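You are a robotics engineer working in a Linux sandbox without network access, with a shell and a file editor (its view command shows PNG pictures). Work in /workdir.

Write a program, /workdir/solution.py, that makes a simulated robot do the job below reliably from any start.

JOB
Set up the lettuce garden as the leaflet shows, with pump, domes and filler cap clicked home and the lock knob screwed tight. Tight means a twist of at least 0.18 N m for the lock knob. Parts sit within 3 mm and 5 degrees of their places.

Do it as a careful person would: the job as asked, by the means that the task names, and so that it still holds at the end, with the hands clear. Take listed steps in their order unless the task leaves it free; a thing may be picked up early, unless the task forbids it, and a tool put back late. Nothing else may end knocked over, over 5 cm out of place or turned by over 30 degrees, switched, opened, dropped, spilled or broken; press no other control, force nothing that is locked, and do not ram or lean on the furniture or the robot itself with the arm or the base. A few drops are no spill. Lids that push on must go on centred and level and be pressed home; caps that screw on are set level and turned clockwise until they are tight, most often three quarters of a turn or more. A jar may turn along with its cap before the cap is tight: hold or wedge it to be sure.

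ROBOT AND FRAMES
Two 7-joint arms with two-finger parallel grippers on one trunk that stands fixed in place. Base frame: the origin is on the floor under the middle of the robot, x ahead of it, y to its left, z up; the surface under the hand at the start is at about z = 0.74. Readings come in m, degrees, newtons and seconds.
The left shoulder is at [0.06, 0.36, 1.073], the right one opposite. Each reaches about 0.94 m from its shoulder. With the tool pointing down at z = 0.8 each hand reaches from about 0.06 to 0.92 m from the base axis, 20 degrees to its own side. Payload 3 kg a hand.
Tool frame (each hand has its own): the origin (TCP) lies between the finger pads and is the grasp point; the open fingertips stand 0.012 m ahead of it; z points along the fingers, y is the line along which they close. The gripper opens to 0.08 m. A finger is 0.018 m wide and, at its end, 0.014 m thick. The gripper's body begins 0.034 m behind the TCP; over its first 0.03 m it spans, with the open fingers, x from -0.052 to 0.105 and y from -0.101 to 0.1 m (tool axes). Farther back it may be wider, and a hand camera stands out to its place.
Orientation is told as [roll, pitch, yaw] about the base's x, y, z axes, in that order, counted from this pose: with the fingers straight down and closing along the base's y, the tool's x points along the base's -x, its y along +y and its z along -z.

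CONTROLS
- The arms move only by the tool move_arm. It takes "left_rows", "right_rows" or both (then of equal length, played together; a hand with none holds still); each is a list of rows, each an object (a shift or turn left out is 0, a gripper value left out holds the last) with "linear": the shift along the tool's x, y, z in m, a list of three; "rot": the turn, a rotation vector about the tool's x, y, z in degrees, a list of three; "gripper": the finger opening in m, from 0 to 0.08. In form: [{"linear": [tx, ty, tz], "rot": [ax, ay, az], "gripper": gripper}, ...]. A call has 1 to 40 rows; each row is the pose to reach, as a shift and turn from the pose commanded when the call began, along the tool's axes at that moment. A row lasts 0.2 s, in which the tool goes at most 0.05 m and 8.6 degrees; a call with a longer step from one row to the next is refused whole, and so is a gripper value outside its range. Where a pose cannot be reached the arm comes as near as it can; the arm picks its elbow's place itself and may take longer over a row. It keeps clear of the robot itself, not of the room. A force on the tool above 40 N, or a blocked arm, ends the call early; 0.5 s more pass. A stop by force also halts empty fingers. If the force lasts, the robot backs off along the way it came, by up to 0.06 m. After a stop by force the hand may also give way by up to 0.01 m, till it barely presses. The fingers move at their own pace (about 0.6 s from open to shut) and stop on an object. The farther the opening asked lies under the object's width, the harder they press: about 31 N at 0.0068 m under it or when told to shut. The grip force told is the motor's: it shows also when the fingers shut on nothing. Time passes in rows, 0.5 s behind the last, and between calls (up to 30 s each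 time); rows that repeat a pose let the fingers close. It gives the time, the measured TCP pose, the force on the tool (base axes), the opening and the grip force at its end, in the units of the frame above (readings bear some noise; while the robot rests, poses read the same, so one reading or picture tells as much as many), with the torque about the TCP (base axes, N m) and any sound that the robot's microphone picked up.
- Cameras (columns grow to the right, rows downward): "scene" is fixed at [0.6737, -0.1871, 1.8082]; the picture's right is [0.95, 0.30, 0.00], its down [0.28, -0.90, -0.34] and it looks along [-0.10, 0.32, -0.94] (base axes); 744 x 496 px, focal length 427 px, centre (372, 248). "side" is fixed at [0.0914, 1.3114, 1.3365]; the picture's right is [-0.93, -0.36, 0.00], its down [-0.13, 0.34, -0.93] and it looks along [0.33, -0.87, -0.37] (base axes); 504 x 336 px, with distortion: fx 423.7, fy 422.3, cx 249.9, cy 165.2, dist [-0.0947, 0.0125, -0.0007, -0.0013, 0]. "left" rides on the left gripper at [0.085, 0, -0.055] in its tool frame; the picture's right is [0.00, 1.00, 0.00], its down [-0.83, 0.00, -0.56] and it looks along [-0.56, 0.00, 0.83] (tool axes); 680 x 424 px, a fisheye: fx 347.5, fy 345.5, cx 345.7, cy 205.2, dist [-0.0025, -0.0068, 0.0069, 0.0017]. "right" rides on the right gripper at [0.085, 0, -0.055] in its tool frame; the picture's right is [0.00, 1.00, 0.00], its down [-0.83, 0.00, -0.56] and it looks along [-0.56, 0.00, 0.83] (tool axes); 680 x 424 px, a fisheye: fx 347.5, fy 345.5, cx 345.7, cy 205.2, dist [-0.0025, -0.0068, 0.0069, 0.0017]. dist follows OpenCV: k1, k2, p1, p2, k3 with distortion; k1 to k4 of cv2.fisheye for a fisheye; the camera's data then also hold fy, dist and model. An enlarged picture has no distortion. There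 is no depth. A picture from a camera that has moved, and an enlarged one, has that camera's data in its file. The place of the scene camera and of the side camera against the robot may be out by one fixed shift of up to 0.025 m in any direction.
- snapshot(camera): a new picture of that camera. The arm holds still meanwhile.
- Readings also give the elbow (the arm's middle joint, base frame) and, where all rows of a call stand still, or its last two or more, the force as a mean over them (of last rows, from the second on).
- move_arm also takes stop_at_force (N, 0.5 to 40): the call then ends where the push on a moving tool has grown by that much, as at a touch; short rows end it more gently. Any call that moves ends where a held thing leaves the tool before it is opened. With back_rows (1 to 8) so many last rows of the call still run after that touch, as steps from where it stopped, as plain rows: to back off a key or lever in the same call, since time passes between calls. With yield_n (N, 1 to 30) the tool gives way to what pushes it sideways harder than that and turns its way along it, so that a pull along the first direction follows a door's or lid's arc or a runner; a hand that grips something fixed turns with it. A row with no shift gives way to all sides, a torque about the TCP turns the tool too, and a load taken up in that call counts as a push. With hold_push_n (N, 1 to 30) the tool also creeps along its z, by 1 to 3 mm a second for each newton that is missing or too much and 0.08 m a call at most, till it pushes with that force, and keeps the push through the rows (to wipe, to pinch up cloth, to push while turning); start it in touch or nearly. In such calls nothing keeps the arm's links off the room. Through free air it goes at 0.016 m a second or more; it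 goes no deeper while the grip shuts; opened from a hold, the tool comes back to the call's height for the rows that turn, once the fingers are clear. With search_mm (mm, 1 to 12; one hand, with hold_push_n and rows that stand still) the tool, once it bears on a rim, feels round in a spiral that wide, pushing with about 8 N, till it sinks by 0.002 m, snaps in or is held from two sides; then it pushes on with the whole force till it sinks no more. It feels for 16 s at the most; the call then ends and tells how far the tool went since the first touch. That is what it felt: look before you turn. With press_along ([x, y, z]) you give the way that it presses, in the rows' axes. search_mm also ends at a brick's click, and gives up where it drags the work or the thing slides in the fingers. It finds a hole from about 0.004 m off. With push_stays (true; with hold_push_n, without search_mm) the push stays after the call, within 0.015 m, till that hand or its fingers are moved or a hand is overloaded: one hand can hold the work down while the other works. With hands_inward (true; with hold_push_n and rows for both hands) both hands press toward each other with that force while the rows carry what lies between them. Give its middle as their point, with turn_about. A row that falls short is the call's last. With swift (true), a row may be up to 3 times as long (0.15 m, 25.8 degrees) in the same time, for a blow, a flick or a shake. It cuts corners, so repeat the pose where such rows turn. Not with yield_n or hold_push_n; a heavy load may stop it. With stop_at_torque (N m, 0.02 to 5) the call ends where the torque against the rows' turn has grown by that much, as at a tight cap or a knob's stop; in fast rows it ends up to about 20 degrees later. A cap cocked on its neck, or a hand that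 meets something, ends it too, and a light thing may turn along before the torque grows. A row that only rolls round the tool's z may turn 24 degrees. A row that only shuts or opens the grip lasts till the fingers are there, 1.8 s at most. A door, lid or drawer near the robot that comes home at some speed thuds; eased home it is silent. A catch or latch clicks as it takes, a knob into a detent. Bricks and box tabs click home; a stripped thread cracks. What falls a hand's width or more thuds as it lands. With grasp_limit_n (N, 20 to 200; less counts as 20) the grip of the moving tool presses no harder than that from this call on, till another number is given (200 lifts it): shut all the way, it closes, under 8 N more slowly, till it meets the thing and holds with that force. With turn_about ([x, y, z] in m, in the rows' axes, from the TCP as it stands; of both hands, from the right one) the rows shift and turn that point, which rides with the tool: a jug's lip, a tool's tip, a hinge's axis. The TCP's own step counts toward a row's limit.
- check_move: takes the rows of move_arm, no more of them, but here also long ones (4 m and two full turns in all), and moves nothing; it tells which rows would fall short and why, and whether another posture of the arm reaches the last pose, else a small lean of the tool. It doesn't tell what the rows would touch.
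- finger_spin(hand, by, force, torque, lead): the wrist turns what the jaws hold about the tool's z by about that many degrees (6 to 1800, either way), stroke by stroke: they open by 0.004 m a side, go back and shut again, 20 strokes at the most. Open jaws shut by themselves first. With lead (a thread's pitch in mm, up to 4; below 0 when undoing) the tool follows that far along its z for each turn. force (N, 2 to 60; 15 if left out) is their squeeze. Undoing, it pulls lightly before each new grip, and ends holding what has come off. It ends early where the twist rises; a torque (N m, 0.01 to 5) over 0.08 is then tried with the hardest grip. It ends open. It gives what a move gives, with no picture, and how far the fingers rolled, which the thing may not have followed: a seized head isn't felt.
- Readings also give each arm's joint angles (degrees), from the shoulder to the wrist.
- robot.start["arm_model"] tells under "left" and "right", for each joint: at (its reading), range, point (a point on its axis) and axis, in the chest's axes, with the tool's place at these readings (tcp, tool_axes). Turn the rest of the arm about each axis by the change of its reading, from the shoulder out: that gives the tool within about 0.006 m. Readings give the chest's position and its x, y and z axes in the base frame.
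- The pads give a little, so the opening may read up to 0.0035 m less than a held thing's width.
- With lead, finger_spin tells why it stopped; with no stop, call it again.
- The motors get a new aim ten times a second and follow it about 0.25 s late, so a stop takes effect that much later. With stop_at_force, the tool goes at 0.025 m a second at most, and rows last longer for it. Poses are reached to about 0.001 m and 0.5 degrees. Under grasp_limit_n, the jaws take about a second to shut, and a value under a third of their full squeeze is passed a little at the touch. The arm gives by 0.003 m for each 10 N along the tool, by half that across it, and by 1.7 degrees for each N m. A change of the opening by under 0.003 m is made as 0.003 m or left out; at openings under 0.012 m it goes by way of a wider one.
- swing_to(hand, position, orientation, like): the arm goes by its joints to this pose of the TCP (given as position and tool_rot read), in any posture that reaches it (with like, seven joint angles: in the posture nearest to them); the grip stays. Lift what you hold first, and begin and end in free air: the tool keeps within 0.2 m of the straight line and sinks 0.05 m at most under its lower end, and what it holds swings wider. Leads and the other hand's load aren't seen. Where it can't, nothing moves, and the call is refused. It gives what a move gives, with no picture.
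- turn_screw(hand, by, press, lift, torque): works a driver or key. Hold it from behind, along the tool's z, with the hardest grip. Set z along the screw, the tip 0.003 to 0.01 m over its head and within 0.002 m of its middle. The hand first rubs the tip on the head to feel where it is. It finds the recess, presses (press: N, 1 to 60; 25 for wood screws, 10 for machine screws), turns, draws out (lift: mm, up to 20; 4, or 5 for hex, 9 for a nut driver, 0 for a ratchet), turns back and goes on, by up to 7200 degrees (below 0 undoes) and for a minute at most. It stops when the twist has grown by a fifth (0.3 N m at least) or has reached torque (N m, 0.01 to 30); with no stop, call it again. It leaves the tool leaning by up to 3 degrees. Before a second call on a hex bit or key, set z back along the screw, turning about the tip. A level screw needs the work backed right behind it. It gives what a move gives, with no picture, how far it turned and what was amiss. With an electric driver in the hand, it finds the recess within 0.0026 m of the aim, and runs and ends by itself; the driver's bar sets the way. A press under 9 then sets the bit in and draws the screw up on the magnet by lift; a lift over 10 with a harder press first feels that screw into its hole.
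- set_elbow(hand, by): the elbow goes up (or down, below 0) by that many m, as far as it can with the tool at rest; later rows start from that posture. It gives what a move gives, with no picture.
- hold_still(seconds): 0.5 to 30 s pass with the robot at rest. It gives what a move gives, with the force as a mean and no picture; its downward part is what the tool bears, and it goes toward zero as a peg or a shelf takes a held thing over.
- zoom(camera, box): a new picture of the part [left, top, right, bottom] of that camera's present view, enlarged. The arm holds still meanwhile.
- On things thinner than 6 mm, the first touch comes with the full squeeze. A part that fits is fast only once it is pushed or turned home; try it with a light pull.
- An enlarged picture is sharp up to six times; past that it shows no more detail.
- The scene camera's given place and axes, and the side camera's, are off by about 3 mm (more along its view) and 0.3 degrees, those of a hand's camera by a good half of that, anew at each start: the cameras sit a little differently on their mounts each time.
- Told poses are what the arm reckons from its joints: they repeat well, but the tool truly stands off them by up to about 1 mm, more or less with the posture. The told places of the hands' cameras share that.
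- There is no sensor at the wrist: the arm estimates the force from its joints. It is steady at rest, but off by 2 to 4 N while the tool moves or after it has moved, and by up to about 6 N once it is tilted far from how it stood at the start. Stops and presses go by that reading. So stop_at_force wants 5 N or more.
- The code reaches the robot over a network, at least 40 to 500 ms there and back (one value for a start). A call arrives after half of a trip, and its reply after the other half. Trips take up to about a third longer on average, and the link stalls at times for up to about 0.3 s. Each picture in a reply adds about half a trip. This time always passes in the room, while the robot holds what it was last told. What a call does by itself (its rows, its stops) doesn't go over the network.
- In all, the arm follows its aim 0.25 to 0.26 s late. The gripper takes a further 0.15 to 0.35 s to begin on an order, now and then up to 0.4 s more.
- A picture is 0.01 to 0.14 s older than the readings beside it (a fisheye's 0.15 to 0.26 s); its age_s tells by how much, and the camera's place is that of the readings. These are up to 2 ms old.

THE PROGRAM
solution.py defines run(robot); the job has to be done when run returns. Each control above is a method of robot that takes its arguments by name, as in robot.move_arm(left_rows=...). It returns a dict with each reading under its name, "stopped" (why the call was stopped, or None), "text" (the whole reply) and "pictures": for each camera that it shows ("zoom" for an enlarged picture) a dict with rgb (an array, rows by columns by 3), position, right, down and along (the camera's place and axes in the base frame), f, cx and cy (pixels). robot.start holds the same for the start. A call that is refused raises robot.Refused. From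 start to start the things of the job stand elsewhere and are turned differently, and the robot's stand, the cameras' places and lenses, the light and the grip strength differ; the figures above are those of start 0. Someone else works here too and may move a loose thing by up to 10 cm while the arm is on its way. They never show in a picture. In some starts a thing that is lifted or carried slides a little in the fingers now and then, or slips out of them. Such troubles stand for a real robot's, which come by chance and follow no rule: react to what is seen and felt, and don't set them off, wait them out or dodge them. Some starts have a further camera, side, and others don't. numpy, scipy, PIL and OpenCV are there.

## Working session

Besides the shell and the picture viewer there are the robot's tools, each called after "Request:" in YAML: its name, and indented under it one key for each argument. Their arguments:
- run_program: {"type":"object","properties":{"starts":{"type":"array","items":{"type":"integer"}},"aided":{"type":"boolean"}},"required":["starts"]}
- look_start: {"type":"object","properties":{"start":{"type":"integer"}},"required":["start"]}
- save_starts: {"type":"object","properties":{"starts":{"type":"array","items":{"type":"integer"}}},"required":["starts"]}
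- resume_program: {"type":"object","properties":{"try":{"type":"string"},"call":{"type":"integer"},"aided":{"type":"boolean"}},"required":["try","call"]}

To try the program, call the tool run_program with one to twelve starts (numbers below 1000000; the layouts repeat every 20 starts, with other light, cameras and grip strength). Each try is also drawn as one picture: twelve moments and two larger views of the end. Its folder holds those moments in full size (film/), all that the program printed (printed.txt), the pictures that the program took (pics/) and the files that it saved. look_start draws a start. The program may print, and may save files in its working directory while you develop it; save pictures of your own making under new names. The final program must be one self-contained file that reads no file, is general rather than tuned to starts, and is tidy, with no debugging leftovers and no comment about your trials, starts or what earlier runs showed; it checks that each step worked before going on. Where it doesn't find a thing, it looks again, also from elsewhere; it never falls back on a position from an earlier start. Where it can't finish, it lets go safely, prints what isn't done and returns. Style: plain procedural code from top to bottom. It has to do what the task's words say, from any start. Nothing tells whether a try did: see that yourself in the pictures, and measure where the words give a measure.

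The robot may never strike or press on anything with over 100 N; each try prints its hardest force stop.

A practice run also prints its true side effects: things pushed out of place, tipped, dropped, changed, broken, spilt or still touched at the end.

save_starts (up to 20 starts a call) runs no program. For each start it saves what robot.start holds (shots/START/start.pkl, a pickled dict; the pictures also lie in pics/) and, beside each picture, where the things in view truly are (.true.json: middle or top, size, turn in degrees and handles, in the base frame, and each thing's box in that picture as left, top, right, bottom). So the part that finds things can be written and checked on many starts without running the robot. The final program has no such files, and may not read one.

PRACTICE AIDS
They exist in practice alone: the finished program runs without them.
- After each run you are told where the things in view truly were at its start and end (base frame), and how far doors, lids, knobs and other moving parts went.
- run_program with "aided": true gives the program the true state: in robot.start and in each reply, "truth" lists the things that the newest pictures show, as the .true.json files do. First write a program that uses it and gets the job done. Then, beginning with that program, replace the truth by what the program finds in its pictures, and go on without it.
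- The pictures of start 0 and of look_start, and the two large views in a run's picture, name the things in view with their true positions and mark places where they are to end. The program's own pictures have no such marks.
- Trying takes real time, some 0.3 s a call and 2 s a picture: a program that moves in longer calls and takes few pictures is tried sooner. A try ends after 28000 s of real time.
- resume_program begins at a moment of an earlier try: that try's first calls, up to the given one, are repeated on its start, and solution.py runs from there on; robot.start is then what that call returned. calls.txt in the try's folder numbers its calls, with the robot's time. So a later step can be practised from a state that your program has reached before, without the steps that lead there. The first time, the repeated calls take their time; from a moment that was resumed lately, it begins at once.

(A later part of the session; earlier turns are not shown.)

```bash
cd /workdir; cat src/a_geom.py src/b_parts.py src/c_fit.py
```

```text
"""Sets up the lettuce garden, step by step as the leaflet shows.

Every part is found by fitting a wire model of it to the pictures of the hand cameras. It is then
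gripped, measured again in the fingers, brought over its place, felt into it and checked.
Poses are 4 x 4 matrices in metres; the parts' own shapes are in millimetres.
"""
from types import SimpleNamespace as NS

import cv2
import numpy as np
from numpy.linalg import inv, norm
from scipy.ndimage import median_filter
from scipy.spatial.transform import Rotation

MM = 0.001
UP = np.array([0.0, 0.0, 1.0])
TABLE = 0.740
TRAY = TABLE + 4 * MM
TOOL_DOWN = np.diag([-1.0, 1.0, -1.0])
HANDS = ("left", "right")

state = NS(robot=None, reading=None, heard="", mount={}, things=[], load=None, vacant=[], done=[])


class Trouble(Exception):
    """A step went wrong in a way that calls for a fresh look."""


# ---------------------------------------------------------------- poses

def frame(position=(0, 0, 0), turn=np.eye(3)):
    pose = np.eye(4)
    pose[:3, :3], pose[:3, 3] = turn, position
    return pose


def spin(vector):
    return Rotation.from_rotvec(vector, degrees=True).as_matrix()


def euler(roll, pitch, yaw):
    return Rotation.from_euler("xyz", [roll, pitch, yaw], degrees=True).as_matrix()


def upright(position, yaw=0.0):
    return frame(position, spin([0, 0, yaw]))


def offset(x=0.0, y=0.0, z=0.0, yaw=0.0):
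    return upright(np.array([x, y, z]) * MM, yaw)


def raised(pose, height):
    return frame(pose[:3, 3] + UP * height, pose[:3, :3])


def nudged(pose, change):
    """The pose shifted by change[:3] mm and turned about its origin by change[3:] degrees."""
    return frame(pose[:3, 3] + np.asarray(change[:3]) * MM, spin(change[3:]) @ pose[:3, :3])


def carry(pose, points):
    return np.asarray(points) @ pose[:3, :3].T + pose[:3, 3]


def unit(vectors):
    return vectors / np.maximum(norm(vectors, axis=-1, keepdims=True), 1e-12)


def heading(vector):
    return np.degrees(np.arctan2(vector[1], vector[0]))


def wrapped(angle):
    return (angle + 180) % 360 - 180


def angle_between(a, b):
    return np.degrees(np.arccos(np.clip(unit(a) @ unit(b), -1, 1)))


def apart(a, b):
    """The level distance between two poses."""
    return norm(a[:2, 3] - b[:2, 3])


# ---------------------------------------------------------------- shapes

def box(low, high, fillet=0.0, trim=1.0, cut=False, drawn=True):
    return NS(form="box", low=np.array(low, float), high=np.array(high, float), fillet=fillet, trim=trim,
              cut=cut, drawn=drawn)


def block(half_x, half_y, bottom, top, x=0.0, y=0.0, **options):
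    return box([x - half_x, y - half_y, bottom], [x + half_x, y + half_y, top], **options)


def lathe(profile, rings, x=0.0, y=0.0, cut=False):
    """A round body from (radius, height) pairs; rings are the pairs that show as an edge."""
    return NS(form="lathe", profile=np.array(profile, float), rings=rings, at=np.array([x, y, 0.0]), cut=cut,
              drawn=True)


def bore(radius, bottom, top, x=0.0, y=0.0, rings=(1, 2)):
    return lathe([(radius, bottom - 2), (radius, bottom), (radius, top), (radius, top + 2)], rings, x, y, cut=True)


def line(start, end, printed=False):
    return NS(form="line", start=np.array(start, float), end=np.array(end, float), printed=printed)


def rectangle(half_x, half_y, z, x=0.0, y=0.0, trim=1.0):
    return ([line([x - half_x + trim, y + s * half_y, z], [x + half_x - trim, y + s * half_y, z]) for s in (-1, 1)]
            + [line([x + s * half_x, y - half_y + trim, z], [x + s * half_x, y + half_y - trim, z]) for s in (-1, 1)])


BASKET_HOLES = [(-62, -27), (-62, 27), (62, -27), (62, 27)]
CAP_HOLE, GAUGE_HOLE, SOCKET = (0, -36), (0, 36), (0, 74.1)
SLATS = [first + side * 8.125 * k for first, side in ((30.3, 1), (-33.3, -1)) for k in range(7)]
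DOME_TOP = [(18.15 * np.cos(a), 23.8 + 11.9 * np.sin(a)) for a in np.radians(np.arange(0, 90, 14.8))]

SHAPES = {
    "base": [block(105, 60, 0, 84.7, drawn=False), block(102, 57, 4, 95, cut=True, drawn=False),
             *rectangle(105, 60, 84.7, trim=7), *rectangle(102.1, 57.1, 84.7, trim=7), *rectangle(105, 60, 0, trim=7),
             line([-94, 52.1, 79], [94, 52.1, 79]), line([-94, -52.1, 79], [94, -52.1, 79]),
             block(14.1, 14.1, 0, 85, *SOCKET), block(9.3, 9.3, 25, 95, *SOCKET, cut=True, drawn=False),
             *rectangle(11.3, 11.3, 85, *SOCKET),
             block(21.6, 16.6, 4.2, 13.7), block(18.6, 13.6, 4, 20, cut=True, drawn=False), *rectangle(18.6, 13.6, 4.4)],
    "deck": [block(101.5, 56.5, -6, 0, trim=6), *[bore(15.4, -6, 0, *hole) for hole in BASKET_HOLES],
             bore(6.12, -6, 0, *GAUGE_HOLE), bore(10.8, -6, 0, *CAP_HOLE), block(21.7, 6, -3, 20, fillet=2.5)],
    "pump": [block(18, 13, 0, 38, fillet=2.9), lathe([(4, 38), (4, 48)], [1])],
    "cap": [lathe([(8.6, 0), (10.3, 2), (10.3, 7), (14.5, 7.01), (14.5, 10), (8, 10.01), (8, 24)], [4, 6])],
    "gauge": [lathe([(5.8, 0), (5.8, 55), (9.5, 55.01), (9.5, 58.3), (7, 58.31), (7, 80.3), (5, 83.3)], [3])],
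    "basket": [lathe([(11.9, 0), (15, 40), (19, 40.01), (19, 52), (15, 52.01), (15, 55)], [3, 5]),
               bore(12.1, 20, 55, rings=[2])],
    "plug": [lathe([(7.3, 0), (8.6, 3), (11.4, 60)], [2])],
    "dome": [lathe([(18.15, 0), *DOME_TOP], [1])],
    "post": [block(9, 9, 2, 200), block(6, 6, 200, 218.5), lathe([(3, 218.5), (3, 230.5)], [1])],
    "hood": [block(100, 45, 0, 11.5, 0, -74.2, fillet=4.5, trim=4), block(11, 37.5, 4, 26.8, 0, -71.3, fillet=4),
             block(16.2, 16.2, 0, 19), block(6.1, 6.1, -2, 25, cut=True, drawn=False), *rectangle(6.1, 6.1, 19),
             block(16, 9, 2, 10, 0, -25, drawn=False),
             *[line([x, -98, 11.5], [x, -50, 11.5], printed=True) for slat in SLATS for x in (slat - 1.8, slat + 1.8)],
             *[line([x - 1, y, 11.5], [x + 1, y, 11.5], printed=True) for x in SLATS for y in (-99.2, -49.2)]],
    "knob": [lathe([(7.2, 0), (7.2, 13.2), (14.55, 13.21), (14.55, 25), (13.5, 26)], [3])],
}


def depth_in(shape, points):
    """How deep points lie inside a shape; below zero outside it."""
    depth = np.full(points.shape[:-1], -1000.0)
    for piece in shape:
        if piece.form == "box":
            over = np.abs(points - (piece.low + piece.high) / 2) - (piece.high - piece.low) / 2 + piece.fillet
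            inside = piece.fillet - norm(np.maximum(over, 0), axis=-1) - np.minimum(over.max(-1), 0)
        elif piece.form == "lathe":
            radii, heights = piece.profile.T
            z = points[..., 2]
            inside = np.interp(z, heights, radii) - norm(points[..., :2] - piece.at[:2], axis=-1)
            inside = np.minimum(inside, np.minimum(z - heights[0], heights[-1] - z))
        else:
            continue
        depth = np.minimum(depth, -inside) if piece.cut else np.maximum(depth, inside)
    return depth


def stretch(start, end, step, trim=0.0):
    length = norm(end - start)
    count = max(1, int((length - 2 * trim) / step))
    shares = (trim + (length - 2 * trim) * (np.arange(count) + 0.5) / count) / length
    return start + shares[:, None] * (end - start), np.tile((end - start) / length, (count, 1))


def box_outline(piece, eye, step):
    corners = (piece.low + piece.fillet, piece.high - piece.fillet)
    for axis in range(3):
        across = [(axis + 1) % 3, (axis + 2) % 3]
        for sides in ((0, 0), (0, 1), (1, 0), (1, 1)):
            start, end = corners[0].copy(), corners[1].copy()
            start[across] = end[across] = [corners[side][k] for side, k in zip(sides, across)]
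            if norm(end - start) < 2 * piece.trim + 2:
                continue
            points, ways = stretch(start, end, step, piece.trim)
            if not piece.fillet:
                yield points, ways
                continue
            for sign in (1, -1):
                outward = sign * unit(np.cross(ways, eye - points))
                grazed = (outward[:, across] * (np.array(sides) - 0.5) >= 0).all(1)
                yield (points + outward * piece.fillet)[grazed], ways[grazed]


def lathe_outline(piece, eye, step):
    eye = eye - piece.at
    spans = np.diff(np.vstack([piece.profile[0] * [0, 1], piece.profile, piece.profile[-1] * [0, 1]]), axis=0)
    for index, (radius, z) in enumerate(piece.profile):
        angles = np.linspace(0, 2 * np.pi, max(12, int(6.28 * radius / step)), endpoint=False)
        cos, sin = np.cos(angles), np.sin(angles)
        below, above = ((eye[0] * cos + eye[1] * sin - radius) * rise > (eye[2] - z) * run
                        for run, rise in spans[index:index + 2])
        shown = ((below != above) & (not piece.cut)) | (index in piece.rings)
        yield (piece.at + np.c_[radius * cos, radius * sin, z + 0 * cos])[shown], np.c_[-sin, cos, 0 * cos][shown]
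    for start, end in zip(piece.profile[:-1], piece.profile[1:]):
        if piece.cut or end[1] - start[1] < 0.1:
            continue
        points, ways = stretch(start, end, step)
        cos = (points[:, 0] - (points[:, 1] - eye[2]) * ways[:, 0] / ways[:, 1]) / max(norm(eye[:2]), 1e-6)
        points, ways, cos = points[abs(cos) < 1], ways[abs(cos) < 1], cos[abs(cos) < 1]
        for sign in (1, -1):
            angles = np.arctan2(eye[1], eye[0]) + sign * np.arccos(cos)
            outward = np.c_[np.cos(angles), np.sin(angles)]
            yield piece.at + np.c_[points[:, :1] * outward, points[:, 1]], np.c_[ways[:, :1] * outward, ways[:, 1]]


def outline(shape, eye, step):
    """Points on the edges and silhouettes of a shape as seen from eye, with their directions."""
    runs = []
    for piece in shape:
        if piece.form == "line":
            runs.append(stretch(piece.start, piece.end, step))
        elif piece.drawn:
            runs += (box_outline if piece.form == "box" else lathe_outline)(piece, eye, step)
    return np.vstack([points for points, _ in runs]), np.vstack([ways for _, ways in runs])


def fingers(width):
    half = width / MM / 2
    return [piece for side in (-1, 1) for piece in (block(9.5, 7, -7, 12, 0, side * (half + 7)),
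                                                    block(11, 9, -34, -7, 0, side * (half + 17)))]


HAND_BODY = [block(24, 102, -150, -34), box([0, -20, -100], [106, 20, -36]), box([-52, -18, -100], [0, 18, -38]),
             block(46, 46, -280, -100)]
EYES = [np.array([x, y, 1]) * 1000.0 for x in (-1, 1) for y in (-1, 1)]
HULLS = {kind: np.unique(np.vstack([outline(shape, eye, 6)[0] for eye in EYES]).round(), axis=0) * MM
         for kind, shape in SHAPES.items()}

# ---------------------------------------------------------------- seeing

SIGHT_STEPS = np.r_[1:8:1.0, 8:50:3.0, 50:150:5.0]


def project(view, points, camera=None):
    seen = carry(inv(view.camera if camera is None else camera), points)
    return seen[..., :2] / seen[..., 2:] * view.f + view.centre


def in_picture(view, pixels, margin=6):
    return ((pixels > margin) & (pixels < np.array(view.rgb.shape[1::-1]) - 1 - margin)).all(-1)


def pixels_per_mm(view, point):
    return view.f * MM / norm(point - view.camera[:3, 3])


def shrunk(view, scale):
    """The picture at a smaller scale, in tones that make edges in shadow as strong as lit ones."""
    small = cv2.resize(view.rgb.astype(np.float32), None, fx=scale, fy=scale, interpolation=cv2.INTER_AREA)
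    return 100 * np.log(small + 25)


def sample(image, pixels):
    return cv2.remap(image, pixels.astype(np.float32), None, cv2.INTER_LINEAR, borderMode=cv2.BORDER_REPLICATE)


def unhidden(view, points, hiding):
    """Which of the points no (shape, pose, margin) in hiding covers in this view."""
    clear = np.ones(len(points), bool)
    toward = unit(view.camera[:3, 3] - points)
    for shape, pose, margin in hiding:
        ahead = np.maximum(((pose[:3, 3] - points) * toward).sum(1, keepdims=True) - 0.1, 0)
        sight = (points + toward * ahead)[clear, None] + toward[clear, None] * SIGHT_STEPS[:, None] * MM
        clear[clear] = depth_in(shape, carry(inv(pose), sight) / MM).max(1) < margin
    return clear


def visible_outline(view, shape, pose, step, others=()):
    """The outline that neither the fingers nor other (shape, pose) pairs hide, in the shape's axes and in metres."""
    points, ways = outline(shape, carry(inv(pose), view.camera[:3, 3]) / MM, step)
    placed = carry(pose, points * MM)
    shown = abs((unit(view.camera[:3, 3] - placed) * (ways @ pose[:3, :3].T)).sum(1)) < 0.97
    shown[shown] = unhidden(view, placed[shown], [(shape, pose, 0.12), (fingers(view.opening), view.tool, -0.6),
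                                                  *[(other, place, -0.6) for other, place in others]])
    return points[shown] * MM, ways[shown]


def edge_maps(view, scale):
    """For eight directions, how clearly an edge runs that way at each pixel."""
    tones = cv2.GaussianBlur(shrunk(view, scale), (0, 0), 0.7)
    across, down = (cv2.Sobel(tones, -1, 1 - k, k) / 8 for k in (0, 1))
    angles = np.arange(8) * np.pi / 8
    slopes = np.array([norm(down * np.cos(a) - across * np.sin(a), axis=2) for a in angles], np.float32)
    slopes = np.maximum(slopes - np.roll(slopes, 4, axis=0), 0)
    return np.array([cv2.GaussianBlur(s / (s + 4), (0, 0), 0.8) for s in slopes])


def cached(view, maker, key):
    store = vars(view).setdefault("store", {})
    if key not in store:
        store[key] = maker(view, key)
    return store[key]


def support(view, points, ways, pose, shifts, spacing):
    """How well edges bear out an outline at each of many shifts of its pose, from 0 to 1."""
    if len(points) < 8:
        return np.zeros(len(shifts))
    scale = min(1, 2 * MM / spacing / pixels_per_mm(view, pose[:3, 3]))
    maps = cached(view, edge_maps, 2 ** (np.round(2 * np.log2(scale)) / 2))
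    placed = carry(pose, points)
    tangents = project(view, placed + ways @ pose[:3, :3].T * 1e-4) - project(view, placed)
    directions = np.round(np.arctan2(tangents[:, 1], tangents[:, 0]) / (np.pi / 8)).astype(int) % 8
    pixels = project(view, placed + shifts[:, None])
    inside = in_picture(view, pixels, 2)
    cells = ((pixels * inside[..., None] + 0.5) * maps.shape[2] / view.rgb.shape[1]).astype(int)
    found = maps[directions, cells[..., 1], cells[..., 0]] * inside
    return found.sum(1) / np.maximum(inside.sum(1), 0.7 * len(points))


def nearest_edges(view, points, ways, reach):
    """Looks across an outline for edges, reach pixels each way: their places, normals and strengths."""
    if not hasattr(view, "tones"):
        view.tones = cv2.GaussianBlur(shrunk(view, 1), (0, 0), 0.9)
    pixels = project(view, points)
    tangents = unit(project(view, points + ways * 1e-4) - pixels)
    normals = tangents[:, ::-1] * [-1, 1]
    steps = np.arange(-reach - 2, reach + 3)
    profiles = np.mean([sample(view.tones, (pixels + tangents * k)[:, None] + normals[:, None] * steps[:, None])
                        for k in (-4, -2, 0, 2, 4)], axis=0)
    slopes = norm(profiles[:, 2:] - profiles[:, :-2], axis=2) / 2
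    before, slope, after, steps = slopes[:, :-2], slopes[:, 1:-1], slopes[:, 2:], steps[2:-2]
    merit = (slope >= before) * (slope > after) * slope / (slope + 5) * np.exp(-(steps / reach) ** 2)
    best = (np.arange(len(points)), merit.argmax(1))
    bend = np.minimum(before[best] - 2 * slope[best] + after[best], -1e-6)
    shifts = steps[best[1]] + np.clip((before[best] - after[best]) / bend / 2, -0.5, 0.5)
    edges = pixels + normals * shifts[:, None]
    ends = sample(view.tones, edges[:, None] + tangents[:, None] * np.array([[-1.5], [1.5]]))
    strength = np.maximum(slope[best] - norm(ends[:, 0] - ends[:, 1], axis=1) / 2, 0) * (merit[best] > 0)
    return edges, normals, strength ** 2 / (strength ** 2 + 2)


def fit(views, shape, pose, leeway, others=(), reaches=(3, 2, 1.2, 0.7, 0.5), about=None, mount_leeway=(1e-4,) * 6):
    """Fits a shape's pose, and if asked the camera's mount, to the edges in the views.

    leeway tells how far the pose may be off, in mm along and degrees round the axes of about. The
    result's quality is the share of the visible outline that lies on an edge, in the view where that is least.
    """
    def changed(by):
        return about @ nudged(np.eye(4), by[:6]) @ inv(about) @ pose

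    about = frame(pose[:3, 3]) if about is None else about
    mounts = [inv(view.tool) @ view.camera for view in views]
    prior = np.diag(np.r_[leeway, mount_leeway] ** -2.0)
    change, quality = np.zeros(12), 0.0
    for reach in reaches:
        placed, misses, slopes, weights, bands = changed(change), [], [], [], []
        for view, mount in zip(views, mounts):
            view.camera = view.tool @ nudged(mount, change[6:])
            scale = pixels_per_mm(view, placed[:3, 3])
            points, ways = visible_outline(view, shape, placed, max(0.8, 5 / scale), others)
            inside = in_picture(view, project(view, carry(placed, points)))
            if inside.sum() < 8:
                continue
            points, ways, band = points[inside], ways[inside], max(3, round(reach * scale))
            edges, normals, strengths = nearest_edges(view, carry(placed, points), ways @ placed[:3, :3].T, band)
            tried = np.array([((project(view, carry(changed(x), points), view.tool @ nudged(mount, x[6:]))
                                - edges) * normals).sum(1) for x in change + np.vstack([np.zeros(12), np.eye(12) / 100])])
            misses.append(tried[0])
            slopes.append((tried[1:] - tried[0]).T * 100)
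            weights.append(strengths)
            bands.append(np.full(len(points), max(0.8, band / 3.5, scale / 4.5)))
        if not misses:
            break
        ends = np.cumsum([len(each) for each in misses])[:-1]
        misses, slopes, weights, bands = map(np.concatenate, (misses, slopes, weights, bands))
        step = np.zeros(12)
        for _ in range(8):
            trust = weights / (1 + ((misses + slopes @ step) / bands) ** 2) ** 2
            step = -np.linalg.solve(slopes.T @ (slopes * trust[:, None]) + prior,
                                    slopes.T @ (trust * misses) + prior @ change)
        change += step
        quality = min(map(np.mean, np.split(weights * (abs(misses + slopes @ step) < 1.5 * bands), ends)))
    return NS(pose=changed(change), mount=nudged(mounts[0], change[6:]), quality=quality)
```

```bash
cd /workdir; cat src/d_arm.py src/e_find.py
```

```text
# ---------------------------------------------------------------- arms

CAMERA = frame([0.085, 0, -0.055], spin([0, -34.2, 0]) @ spin([0, 0, 90]))
WRIST_MIDDLE = {"left": -45.0, "right": 45.0}
WRIST_PLAY = 148.0
ARM_SPAN = 0.703
ARM_LINKS = np.array([0.3266, 0.3928])
WRIST_OFFSET = 0.088
WRIST = np.array([0, 0, -0.207])


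def command(name, **arguments):
    try:
        state.reading = getattr(state.robot, name)(**arguments)
    except state.robot.Refused as refusal:
        raise Trouble(f"the robot refused a call: {refusal}") from None
    state.heard += " ".join(text for text in state.reading["text"].splitlines() if text.startswith("heard"))
    return state.reading


def tool(hand):
    return frame(state.reading[hand + "_position"], euler(*state.reading[hand + "_tool_rot"]) @ TOOL_DOWN)


def opening(hand):
    return state.reading[hand + "_grip_width"]


def pointing_down(position, yaw, pitch=0.0):
    return frame(position, euler(0, pitch, yaw) @ TOOL_DOWN)


def shoulder(hand):
    start = state.robot.start
    return np.array(start["chest position"]) + start["arm_model"][hand]["point"][0]


def bearing(hand, position):
    return heading(position - shoulder(hand))


def wrist_angles(hand, pose):
    """Roll, pitch and yaw of a tool pose, with the yaw unwound into the wrist's range."""
    angles = Rotation.from_matrix(pose[:3, :3] @ TOOL_DOWN).as_euler("xyz", degrees=True)
    middle = bearing(hand, pose[:3, 3]) + WRIST_MIDDLE[hand]
    angles[2] = middle + wrapped(angles[2] - middle)
    return angles


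def overreach(hand, pose):
    """How far the wrist would lie beyond the arm's comfortable span."""
    wrist = carry(pose, WRIST) - shoulder(hand)
    axial = wrist @ pose[:3, 2]
    return np.hypot(axial, norm(wrist - axial * pose[:3, 2]) - WRIST_OFFSET) - ARM_SPAN


def reachable(hand, pose):
    twist = wrist_angles(hand, pose)[2] - bearing(hand, pose[:3, 3]) - WRIST_MIDDLE[hand]
    return overreach(hand, pose) <= 0 and abs(twist) <= WRIST_PLAY


def within_reach(hand, pose):
    """The pose, drawn toward the shoulder as far as is needed to reach it."""
    inward = unit((shoulder(hand) - pose[:3, 3]) * [1, 1, 0])
    while overreach(hand, pose) > 0:
        pose = frame(pose[:3, 3] + inward * 0.004, pose[:3, :3])
    return pose


def row(start, pose):
    step = inv(start) @ pose
    return {"linear": step[:3, 3].tolist(), "rot": Rotation.from_matrix(step[:3, :3]).as_rotvec(degrees=True).tolist()}


def course(hand, start, goal, pace):
    """Poses on the straight way between two poses, eased at both ends, with the wrist turning the way it can go."""
    here, there = wrist_angles(hand, start), wrist_angles(hand, goal)
    shift, turn = goal[:3, 3] - start[:3, 3], there - here
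    count = int(np.ceil(max(norm(shift) / pace, norm(turn) / 7.5, 1)))
    weights = np.r_[0.4, np.ones(count), 0.4] if count > 1 else np.ones(1)
    return [frame(start[:3, 3] + shift * share, euler(*(here + turn * share)) @ TOOL_DOWN)
            for share in np.cumsum(weights) / weights.sum()]


def move(hand, goal, pace=0.04, gripper=None, **options):
    """A straight move, pace metres to a row. Tells why it was stopped, or None."""
    for _ in range(4):
        start = tool(hand)
        poses = course(hand, start, goal, pace)
        poses, rest = (poses, []) if len(poses) <= 24 else (poses[:22], poses[22:])
        rows = [row(start, pose) for pose in poses]
        if gripper is not None:
            rows[0]["gripper"] = gripper
        stopped = command("move_arm", **{hand + "_rows": rows}, **options)["stopped"]
        if stopped or not rest:
            return stopped


def arm_angles(hand, pose):
    """With the elbow straight up: the arm's bearing and the slopes of its two links, in radians."""
    wrist = carry(pose, WRIST) - shoulder(hand)
    out, up = norm(wrist[:2]) - WRIST_OFFSET, wrist[2]
    span = min(np.hypot(out, up), ARM_SPAN)
    bends = np.arccos((ARM_LINKS ** 2 + span ** 2 - ARM_LINKS[::-1] ** 2) / (2 * ARM_LINKS * span))
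    return np.r_[np.arctan2(wrist[1], wrist[0]), np.arctan2(up, out) + bends * [1, -1]]


def arc(hand, start, goal):
    """Poses on the way that a swing takes."""
    ends = [np.r_[arm_angles(hand, pose), wrist_angles(hand, pose)] for pose in (start, goal)]
    for ahead, *slopes, roll, pitch, yaw in np.linspace(*ends, 20):
        out, up = ARM_LINKS @ np.cos(slopes) + WRIST_OFFSET, ARM_LINKS @ np.sin(slopes)
        wrist = shoulder(hand) + [out * np.cos(ahead), out * np.sin(ahead), up]
        yield frame(wrist, euler(roll, pitch, yaw) @ TOOL_DOWN) @ frame(-WRIST)


def swing(hand, goal):
    """Goes by the joints, so that the elbow stays upright and clear of what stands beside the robot."""
    ahead, upper, fore = np.degrees(arm_angles(hand, goal))
    roll, pitch, yaw = wrist_angles(hand, goal)
    side = np.sign(WRIST_MIDDLE[hand])
    like = np.array([side * ahead, 75.4 - upper, 0, 26.7 + upper - fore, 0, 77.9 + fore, side * (ahead - yaw)])
    try:
        return command("swing_to", hand=hand, position=goal[:3, 3].tolist(), like=like.tolist(),
                       orientation=np.array([roll, pitch, wrapped(yaw)]).tolist())["stopped"]
    except Trouble as refusal:
        note("swing", refusal)
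        return move(hand, goal)


def set_fingers(hand, width, **options):
    return command("move_arm", **{hand + "_rows": [{"gripper": width}]}, **options)


def look(hand, points, margin):
    """An enlarged picture from the hand's camera that shows the points and a margin round them."""
    command("hold_still", seconds=0.5)
    lens = state.robot.start["pictures"][hand]
    height, width = lens["rgb"].shape[:2]
    seen = carry(inv(tool(hand) @ CAMERA), np.atleast_2d(points))
    off_axis = np.arctan2(norm(seen[:, :2], axis=1), seen[:, 2])[:, None]
    pixels = [lens["cx"], lens["cy"]] + unit(seen[:, :2]) * off_axis * lens["f"]
    spread = np.arctan(margin / norm(seen, axis=1))[:, None] * lens["f"]
    low, high = (pixels - spread).min(0), (pixels + spread).max(0)
    half = np.clip((high - low).max() / 2, 45, height / 2)
    centre = np.clip((low + high) / 2, half, [width - half, height - half])
    box = [int(edge) for edge in np.r_[centre - half, centre + half]]
    picture = state.robot.zoom(camera=hand, box=box)["pictures"]["zoom"]
    axes = Rotation.from_matrix(np.array([picture["right"], picture["down"], picture["along"]]).T).as_matrix()
    pose = frame(tool(hand)[:3, 3], axes @ CAMERA[:3, :3].T)
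    return NS(hand=hand, tool=pose, camera=pose @ state.mount.get(hand, CAMERA), opening=opening(hand),
              aim=np.atleast_2d(points).mean(0), radius=margin, rgb=picture["rgb"], f=picture["f"],
              centre=np.array([picture["cx"], picture["cy"]]))


def viewpoint(hand, point, distance, yaw, pitch=0.0):
    """The tool pose from which the camera sees a point clear of the fingers."""
    turn = euler(0, pitch, yaw) @ TOOL_DOWN
    sight = turn @ np.array([-0.4, 0, 0.917])
    return within_reach(hand, frame(point - sight * distance - turn @ CAMERA[:3, 3], turn))


# ---------------------------------------------------------------- finding

def ring(radius, z):
    return [(radius * np.cos(a), radius * np.sin(a), z) for a in np.arange(8) * np.pi / 4]


def looks(colours, radius, top, period=0, middle=(0, 0), foot=0, witnesses=0, crisp=0.45):
    """How a standing part looks, in mm and degrees.

    colours tells where which colours show. period is the turn after which the outline repeats (0 if it is round)
    and foot how much of it a holder may hide. witnesses is how many views have to agree on a part that has no
    colour of its own, and crisp the least quality of a true fit from close by.
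    """
    return NS(colours=colours, radius=radius, top=top, period=period, middle=np.array([*middle, 0]) * MM, foot=foot,
              witnesses=witnesses, crisp=crisp)


LOOKS = {
    "base": looks({"pale": ring(40, 85)}, 120, 85, period=180),
    "deck": looks({"green": ring(20, 0)}, 115, 20, period=180),
    "hood": looks({"green": ring(6, 27)}, 110, 27, period=180, middle=(0, -74.2)),
    "post": looks({"any": [(0, 0, 100)]}, 20, 231, period=90, foot=32, witnesses=2),
    "cap": looks({"orange": ring(4, 24) + ring(11, 10)}, 15, 24),
    "gauge": looks({"blue": ring(3, 82)}, 10, 84, foot=28),
    "knob": looks({"green": ring(9, 26)}, 15, 26, crisp=0.28),
    "pump": looks({"dark": ring(9, 36)}, 22, 48, period=180),
    "basket": looks({"dark": ring(15, 52)}, 19, 55, foot=12),
    "plug": looks({"brown": ring(9, 55), "green": ring(3, 70)}, 12, 70, foot=12),
    "dome": looks({"clear": ring(9, 28)}, 18, 36),
}
COUNTS = {"basket": 4, "plug": 4, "dome": 4}
FLOORS = {"base": TABLE, "deck": TRAY + 6 * MM}
LARGE = ("base", "deck", "hood")
TELLTALES = {
    "base": [block(14.1, 14.1, 80, 85, *SOCKET), *rectangle(11.3, 11.3, 85, *SOCKET)],
    "deck": [block(30, 50, -6, 0, drawn=False), bore(6.12, -6, 0, *GAUGE_HOLE), bore(10.8, -6, 0, *CAP_HOLE)],
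    "hood": [block(16.2, 16.2, 14, 19), *rectangle(6.1, 6.1, 19)],
}


def ramp(values, none, full):
    return np.clip((values - none) / (full - none), 0, 1).astype(np.float32)


def colour_map(view, colour):
    """How well each pixel matches a colour, from 0 to 1, whatever the light."""
    tones = np.log(cv2.GaussianBlur(view.rgb.astype(np.float32), (0, 0), 1.5) + 10)
    red, green, blue = np.moveaxis(tones, 2, 0)

    def around(channel):
        small = cv2.resize(channel, None, fx=0.125, fy=0.125, interpolation=cv2.INTER_AREA)
        span = 2 * int(min(4.5 * pixels_per_mm(view, view.camera[:3, 3] * [1, 1, 0] + UP * TRAY), 20)) + 1
        return cv2.resize(median_filter(small, span), channel.shape[::-1])

    return {
        "green": lambda: ramp(green - np.maximum(red, blue), 0.08, 0.2),
        "orange": lambda: ramp(red - green, 0.2, 0.35) * ramp(red - blue, 0.6, 0.85),
        "blue": lambda: ramp(blue - red, 0.2, 0.4) * ramp(green - red, 0.05, 0.2),
        "brown": lambda: ramp(red - blue, 0.05, 0.25) * ramp(np.percentile(red, 75) - red, 0.1, 0.4),
        "dark": lambda: ramp(np.percentile(blue, 85) - tones.max(2), 0.15, 0.5),
        "pale": lambda: ramp(red - blue, 0.45, 0.3) * ramp((red + blue) / 2 - green, 0.08, 0.04)
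                        * ramp(green - np.maximum(red, blue), 0.15, 0.08) * ramp(green, 4.0, 4.4),
        "clear": lambda: ramp(green - red - around(green - red), 0.02, 0.08) * ramp(green - np.maximum(red, blue), 0.2, 0.1),
        "any": lambda: np.ones_like(red),
    }[colour]()


def colour_share(view, kind, middles):
    """How well the part's colours show if it stands with its middle at these points, from 0 to 1."""
    shares = []
    for colour, marks in LOOKS[kind].colours.items():
        pixels = project(view, middles[:, None] + np.array(marks) * MM)
        inside = in_picture(view, pixels)
        columns, rows = (pixels * inside[..., None]).round().astype(int).T
        shares.append((cached(view, colour_map, colour)[rows, columns] * inside.T).mean(0))
    return np.minimum(shares[0], 3 * shares[-1])


def sketch(shape, spacing):
    """The shape without the printed lines that a search this coarse cannot tell apart."""
    return [piece for piece in shape if spacing < 1.6 * MM or not getattr(piece, "printed", False)]


def home_in(view, shape, pose, spacing, axes, pivot, turn, others=()):
    """Searches ever more finely round a pose: along the first two axes, and turned about the third."""
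    grid = np.array([a * axes[0] + b * axes[1] for a in range(-3, 4) for b in range(-3, 4)])
    while spacing > 0.5 * MM:
        step = max(1.5 * spacing / MM, 7 / pixels_per_mm(view, pivot))
        points, ways = visible_outline(view, sketch(shape, spacing), pose, step, others)
        turned = [frame(pivot, spin(axes[2] * turn * k)) @ frame(-pivot) @ pose for k in (range(-2, 3) if turn else [0])]
        scores = np.array([support(view, points, ways, each, grid * spacing, spacing) for each in turned])
        which, where = np.unravel_index((scores - 0.002 * norm(grid, axis=1)).argmax(), scores.shape)
        pose, pivot = frame(grid[where] * spacing) @ turned[which], pivot + grid[where] * spacing
        spacing, turn = spacing / 2, turn / 2
    return pose


def middle_of(kind, pose):
    return carry(pose, LOOKS[kind].middle)


def half_turned(kind, pose):
    return pose @ upright(2 * LOOKS[kind].middle, 180)


def holder(kind, pose):
    return [([block(13, 13, 0, LOOKS[kind].foot)], pose)] if LOOKS[kind].foot else []


def sighting(view, kind, pose, spacing, others=()):
    """Pins down a standing part near a pose, and rates how sure that is and how much of it shows."""
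    part, shape, foot = LOOKS[kind], SHAPES[kind], holder(kind, pose)
    turn = np.degrees(spacing / MM / part.radius) if part.period else 0
    pose = home_in(view, shape, pose, spacing, np.eye(3), middle_of(kind, pose), turn, [*others, *foot])
    found = fit([view], shape, pose, [2, 2, 0.3, 0.01, 0.01, 2 if part.period else 0.01], [*others, *foot],
                reaches=(1.5, 1, 0.7, 0.5))
    colour = colour_share(view, kind, middle_of(kind, found.pose)[None])[0]
    whole, _ = visible_outline(view, shape, pose, part.radius / 8, foot)
    shown = carry(pose, whole)
    shown = in_picture(view, project(view, shown)) & unhidden(view, shown, [(s, p, 0) for s, p in others])
    return NS(pose=found.pose, quality=found.quality, score=found.quality * min(1, 0.2 + colour),
              shown=shown.sum() / (len(shown) + 1))


def hunt(view, kind, floor, count):
    """The likeliest places where the view shows a part of this kind standing at a height."""
    part = LOOKS[kind]
    spacing = np.clip(part.radius / 6, 2, 7) * MM
    steps = np.arange(-1.2 * view.radius, 1.2 * view.radius, spacing)
    spots = np.stack(np.meshgrid(view.aim[0] + steps, view.aim[1] + steps, floor), axis=-1).reshape(-1, 3)
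    shares = colour_share(view, kind, spots)
    spots, shares = spots[shares > 0.4], shares[shares > 0.4]
    scores, yaws = np.zeros(len(spots)), np.zeros(len(spots))
    tiles = np.floor(spots[:, :2] / 0.07) @ [1, 100] * (kind not in LARGE)
    for tile in np.unique(tiles):
        members = np.flatnonzero(tiles == tile)
        middle = spots[members].mean(0)
        for turns, yaw in enumerate(np.arange(0, max(part.period, 1), np.degrees(1.5 * spacing / MM / part.radius))):
            pose = upright(middle, yaw) @ frame(-part.middle)
            if turns == 0 or kind not in LARGE:
                seen_from = upright(view.camera[:3, 3] * [1, 1, 0] + UP * floor) if kind in LARGE else pose
                points, ways = visible_outline(view, sketch(SHAPES[kind], spacing), seen_from, 1.5 * spacing / MM)
            rated = support(view, points, ways, pose, spots[members] - middle, spacing) * (1 + shares[members])
            yaws[members[rated > scores[members]]] = yaw
            scores[members] = np.maximum(scores[members], rated)
    found, least = [], 0.7 * scores.max(initial=0)
    while len(found) < count and scores.max(initial=0) > least:
        best = scores.argmax()
        found.append(sighting(view, kind, upright(spots[best], yaws[best]) @ frame(-part.middle), spacing))
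        scores[norm(spots - spots[best], axis=1) < min(1.5 * part.radius, 40) * MM] = 0
    return found


def covers(thing, point, margin=0.0):
    """Whether a point lies within a thing's outline as seen from above."""
    inside = carry(inv(thing.pose), point)[:2] / MM - LOOKS[thing.kind].middle[:2] / MM
    half = {"base": (105, 60), "deck": (101, 56), "hood": (100, 45)}.get(thing.kind)
    return (abs(inside) < np.add(half, margin)).all() if half else norm(inside) < LOOKS[thing.kind].radius + margin


def neighbours(things, point, radius=0.1):
    return [(SHAPES[thing.kind], thing.pose) for thing in things if covers(thing, point, radius / MM)]


def rating(views, kind, pose, known):
    """A part at a pose, scored by all views that show the place; proof tells how well its telltale features show."""
    middle = middle_of(kind, pose) + UP * min(LOOKS[kind].top, 100) * MM
    views = [view for view in views if in_picture(view, project(view, middle), 15)]
    checks = [sighting(view, kind, pose, 1.5 * MM, neighbours(known, middle)) for view in views]
    weights = np.array([check.shown for check in checks]) ** 3
    proof = sum(weight * fit([view], TELLTALES[kind], check.pose, [0.1] * 3 + [0.01] * 3, reaches=(1,)).quality
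                for view, check, weight in zip(views, checks, weights) if kind in TELLTALES)
    score = weights @ [check.score for check in checks] / max(weights.sum() + 0.1, LOOKS[kind].witnesses)
    if checks:
        pose = max(checks, key=lambda check: check.score * check.shown).pose
    return NS(kind=kind, pose=pose, host=None, seat=None, sure=True, score=score, proof=proof)


def stocktake(views, kind, floor, count, known):
    """Up to count standing parts of a kind, clear of the known things, that the views agree on."""
    def taken(pose, things):
        return any(covers(thing, middle_of(kind, pose), 5) for thing in things)

    leads = [lead for view in views for lead in hunt(view, kind, floor, count + 2)]
    rated, tried = [], []
    for lead in sorted(leads, key=lambda each: -each.score * each.shown):
        middle = middle_of(kind, lead.pose)
        if lead.score < 0.35 or taken(lead.pose, known) or any(norm(middle - each) < 0.005 for each in tried):
            continue
        tried.append(middle)
        poses = [lead.pose, half_turned(kind, lead.pose)] if kind in TELLTALES else [lead.pose]
        rated.append(max((rating(views, kind, pose, known) for pose in poses), key=lambda each: each.proof))
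        if len(tried) >= count + (2 if kind in LARGE else 9):
            break
    found = []
    for thing in sorted(rated, key=lambda each: -each.score):
        if len(found) < count and thing.score > 0.42 + 0.06 * LOOKS[kind].witnesses and not taken(thing.pose, found):
            found.append(thing)
    return found
```

```bash
cd /workdir; cat src/f_plan.py src/g_look.py
```

```text
# ---------------------------------------------------------------- planning

def handling(grip, width, entry, push, squeeze=30, yaws=range(0, 360, 15), symmetry=15, leans=(0, 12, -12, 24, -24),
             short=0.0, clicks=False, peek=None):
    """How a part is handled, in mm, newtons and degrees.

    grip is where the fingers take it and width how wide it is there. entry is how far it travels from the rim of
    its place to its seat, and short how much of that it slides by itself because the fingers cannot follow.
    A part that hides its place is first held aside: peek is the place's x and y in the tool's axes and the height.
    """
    return NS(grip=np.array(grip) * MM, width=width * MM, entry=entry * MM, push=push, squeeze=squeeze, yaws=yaws,
              symmetry=symmetry, leans=leans, short=short * MM, flat=len(yaws) <= 4, clicks=clicks, peek=peek)


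HANDLING = {
    "pump": handling((0, 0, 50.8), 8, 10, 25, squeeze=60, symmetry=360, leans=(0,), clicks=True),
    "deck": handling((0, 0, 16), 43.5, 6, 8, squeeze=60, yaws=(90, 270), symmetry=360, leans=(0, 10, 20),
                     peek=(80, 0, 100)),
    "cap": handling((0, 0, 23.5), 16, 7, 22, squeeze=50, clicks=True),
    "gauge": handling((0, 0, 74), 14, 55, 6),
    "basket": handling((0, 0, 54.5), 38, 40, 6),
    "plug": handling((0, 0, 60), 22.5, 51, 0, squeeze=20, short=5),
    "dome": handling((0, 0, 24), 36.3, 3, 20, squeeze=25, clicks=True),
    "post": handling((0, 0, 199), 18, 60, 10, squeeze=60, yaws=range(0, 360, 90), symmetry=90, leans=(0, 12, 24, 33)),
    "hood": handling((0, -71.3, 26), 22, 30.5, 8, squeeze=60, yaws=(270, 90), symmetry=360, leans=(0, 10, 20),
                     peek=(65, 40, 55)),
    "knob": handling((0, 0, 24), 29.6, 5.5, 5, leans=(0,)),
}
PARKING = {"left": [0.38, 0.42, 1.13], "right": [0.38, -0.38, 1.13]}
GAPE = 14 * MM
KNOB_TRAVEL = 6
KNOB_TWIST = 0.3
ATTEMPTS = 7
HAND_CORNERS = np.array([[x, y, piece.high[2]] for piece in HAND_BODY for x in (piece.low[0], piece.high[0])
                         for y in (piece.low[1], piece.high[1])]) * MM
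FOREARM = [box([-50, -120, -65], [250, 120, 300])]


def all_but(*left_out):
    return [thing for thing in state.things if not any(thing is each for each in left_out)]


def obstacles(*left_out):
    return np.vstack([np.empty((0, 3)), *[carry(thing.pose, HULLS[thing.kind]) for thing in all_but(*left_out)]])


def room(shape, pose, points):
    """The distance from a shape to the nearest of the points, in mm."""
    return -depth_in(shape, carry(inv(pose), points) / MM).max(initial=-100)


def clearance(hand, pose, width, points):
    """The room round the fingers, the hand and the forearm at a tool pose, in mm."""
    points = points[norm(points - pose[:3, 3], axis=1) < 0.4]
    wrist = upright(carry(pose, WRIST), bearing(hand, pose[:3, 3]) + 180)
    return min(room(HAND_BODY + fingers(width), pose, points), room(FOREARM, wrist, points),
               (carry(pose, HAND_CORNERS)[:, 2].min() - TRAY - 8 * MM) / MM)


def grip_pose(kind, pose, yaw, lean):
    return pose @ pointing_down(HANDLING[kind].grip, yaw, lean)


def effort(hand, pose, headroom, width, points):
    """How awkward a tool pose is; infinite if it or the way up from it is out of reach, or if it has no room."""
    if not (reachable(hand, pose) and reachable(hand, raised(pose, headroom))):
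        return np.inf
    free = clearance(hand, pose, width, points)
    if free < 1:
        return np.inf
    forward = carry(pose, HAND_CORNERS)[:, 0].max() - pose[0, 3]
    return 100 / min(free, 25) + 40 * forward + 30 * abs(pose[1, 3] - shoulder(hand)[1])


def best_way(thing, goal, leans=()):
    """The easiest way for one hand to take a thing from where it stands to the goal pose, or None."""
    kind, how, points = thing.kind, HANDLING[thing.kind], obstacles(thing)
    best = None
    for hand in HANDS:
        for lean in leans or how.leans:
            if best and best.effort < abs(lean) + 20:
                continue
            ends = []
            for pose, headroom, width in ((thing.pose, 0.1, how.width + GAPE), (goal, how.entry + 0.03, how.width + GAPE / 2)):
                poses = {yaw: grip_pose(kind, pose, yaw, lean) for yaw in how.yaws}
                ends.append([(yaw, effort(hand, at, headroom, width, points), wrist_angles(hand, at)[2])
                             for yaw, at in poses.items()])
            for yaw, taking, first in ends[0]:
                for last_yaw, setting, last in ends[1]:
                    total = taking + setting + abs(lean) + abs(last - first) / 40
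                    if (yaw - last_yaw) % how.symmetry == 0 and total < (best.effort if best else np.inf):
                        best = NS(hand=hand, yaw=yaw, lean=lean, turn=last_yaw - yaw, effort=total)
    return best


# ---------------------------------------------------------------- getting about and looking round

SURVEY_LANES = {"left": (0.44, 0.17), "right": (-0.33, -0.08)}
SURVEY_ROUNDS = [[((0.50, 0.71), 0.22, 0, 14), ((0.68,), 0.34, 0, -10)],
                 [((0.50, 0.75), 0.26, 30, 5)], [((0.46, 0.66), 0.26, -25, 20)]]
SEEKING_VIEWS = [(0, 14), (30, -5), (-30, 5), (70, 20)]
CALIBRATION_VIEWS = [(0.24, 0, 0), (0.30, 0, 25), (0.36, 40, 0), (0.24, 90, 0), (0.24, 150, 0)]


def the(kind):
    return next(thing for thing in state.things if thing.kind == kind)


def in_garden(thing):
    return thing.kind == "base" or thing.host is not None


def hiding(thing, *left_out):
    return neighbours(all_but(thing, *left_out), middle_of(thing.kind, thing.pose))


def landmark():
    """The part by which the garden is best found."""
    return next(the(kind) for kind in ("hood", "deck", "base") if in_garden(the(kind)))


def relocate(thing, pose):
    """Notes a thing's new pose; a part of the garden takes the whole garden along."""
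    if in_garden(thing):
        turn = heading((pose @ inv(thing.pose))[:, 0])
        change = upright(pose[:3, 3] * [1, 1, 0], turn) @ frame(thing.pose[:3, 3] * [-1, -1, 0])
        for part in filter(in_garden, all_but(thing)):
            part.pose = change @ part.pose
    thing.pose, thing.sure = pose, True


def missing(thing):
    (landmark() if in_garden(thing) else thing).sure = False
    return Trouble(f"the {thing.kind} is not where it was")


def go(hand, goal, by=move, **options):
    stopped = by(hand, goal, **options)
    if stopped:
        raise Trouble(f"the {hand} arm was stopped: {stopped}")


def carrying(hand):
    return state.load if state.load and state.load.hand == hand else None


def travel(hand, goal):
    """Goes up, across at the lowest height that has room for the hand and its load, and down. Empty fingers open."""
    start, load = tool(hand), carrying(hand)
    points = obstacles(state.load and state.load.thing)

    def roomy(pose):
        return (clearance(hand, pose, opening(hand), points) > 22
                and (not load or room(SHAPES[load.thing.kind], pose @ load.hold, points) > 22))

    for height in max(start[2, 3], goal[2, 3]) + np.arange(0, 0.32, 0.02):
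        first, last = (within_reach(hand, raised(pose, height - pose[2, 3])) for pose in (start, goal))
        if all(roomy(pose) for pose in [*arc(hand, first, last), *course(hand, first, last, 0.03)]):
            break
    if height > start[2, 3] + 0.002:
        go(hand, first)
    go(hand, last, by=swing)
    if height > goal[2, 3] + 0.002 or not load and opening(hand) < 0.075:
        go(hand, goal, gripper=None if load else 0.08)


def park(hand):
    if norm(tool(hand)[:3, 3] - PARKING[hand]) > 0.02:
        travel(hand, pointing_down(PARKING[hand], 0))


def glance(hand, point, radius, distance, inward, pitch):
    """A picture of what lies round a point, with the hand turned inward and pitched by so many degrees."""
    park(HANDS[hand == "left"])
    travel(hand, viewpoint(hand, point, distance, inward * np.sign(WRIST_MIDDLE[hand]), pitch))
    return look(hand, point, radius)


def lacking():
    counts = {kind: COUNTS.get(kind, 1) - sum(thing.kind == kind for thing in state.things) for kind in LOOKS}
    return {kind: count for kind, count in counts.items() if count}


def survey():
    """Looks over the whole table, and again from other sides, until every part is found."""
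    views = []
    for sweeps in SURVEY_ROUNDS:
        for hand, (outer, inner) in SURVEY_LANES.items():
            for ahead, radius, inward, pitch in sweeps:
                for spot in [(x, outer, TABLE) for x in ahead] + [(x, inner, TABLE) for x in ahead[::-1]]:
                    views.append(glance(hand, np.array(spot), radius, 0.52, inward, pitch))
        for kind, count in lacking().items():
            state.things += stocktake(views, kind, FLOORS.get(kind, TRAY), count, state.things)
        note("survey", lacking(), " ".join(f"{t.kind}:{t.score:.2f}" for t in state.things))
        if not lacking():
            return
    raise Trouble("not found: " + ", ".join(lacking()))


def seek(thing):
    """Looks for a thing round its last known place. If a loose one is not there, all loose ones are forgotten."""
    kind, middle, views = thing.kind, middle_of(thing.kind, thing.pose), []
    hand = min((each for each in HANDS if not carrying(each)), key=lambda each: norm(shoulder(each) - middle))
    floor = thing.pose[2, 3] if in_garden(thing) else FLOORS.get(kind, TRAY)
    known = [other for other in all_but(thing, state.load and state.load.thing)
             if not (in_garden(thing) and in_garden(other))]
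    size = (LOOKS[kind].radius + LOOKS[kind].top / 2) * MM
    for inward, pitch in SEEKING_VIEWS:
        views.append(glance(hand, np.array([*middle[:2], floor]), 0.11 + size, 0.33 + size, inward, pitch))
        for found in stocktake(views, kind, floor, 1, known) if len(views) > 1 else []:
            note("seek", kind, len(views), found.score, (found.pose - thing.pose)[:3, 3] / MM, err(kind, found.pose))
            reversed_garden = in_garden(thing) and kind == "deck" and found.pose[:, 0] @ thing.pose[:, 0] < 0
            return relocate(thing, half_turned(kind, found.pose) if reversed_garden else found.pose)
    if in_garden(thing):
        raise Trouble("the garden was not found")
    state.things = list(filter(in_garden, state.things))


def calibrate(hand):
    """Finds how a hand's camera truly sits, from pictures of the deck taken from several sides."""
    deck = the("deck")
    views = [glance(hand, deck.pose[:3, 3], 0.12, *each) for each in CALIBRATION_VIEWS]
    start = sighting(views[0], "deck", deck.pose, 3 * MM, hiding(deck)).pose
    found = fit(views, SHAPES["deck"], start, [4, 4, 1, 0.3, 0.3, 2], hiding(deck),
                reaches=(6, 4, 3, 2, 1.2, 0.7, 0.5), mount_leeway=[2, 2, 2, 0.2, 0.2, 0.2])
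    note("calibrated", hand, found.quality, (found.mount - CAMERA)[:3, 3] / MM, err("deck", found.pose))
    if found.quality < 0.5:
        raise missing(deck)
    state.mount[hand] = found.mount
    relocate(deck, found.pose)
```

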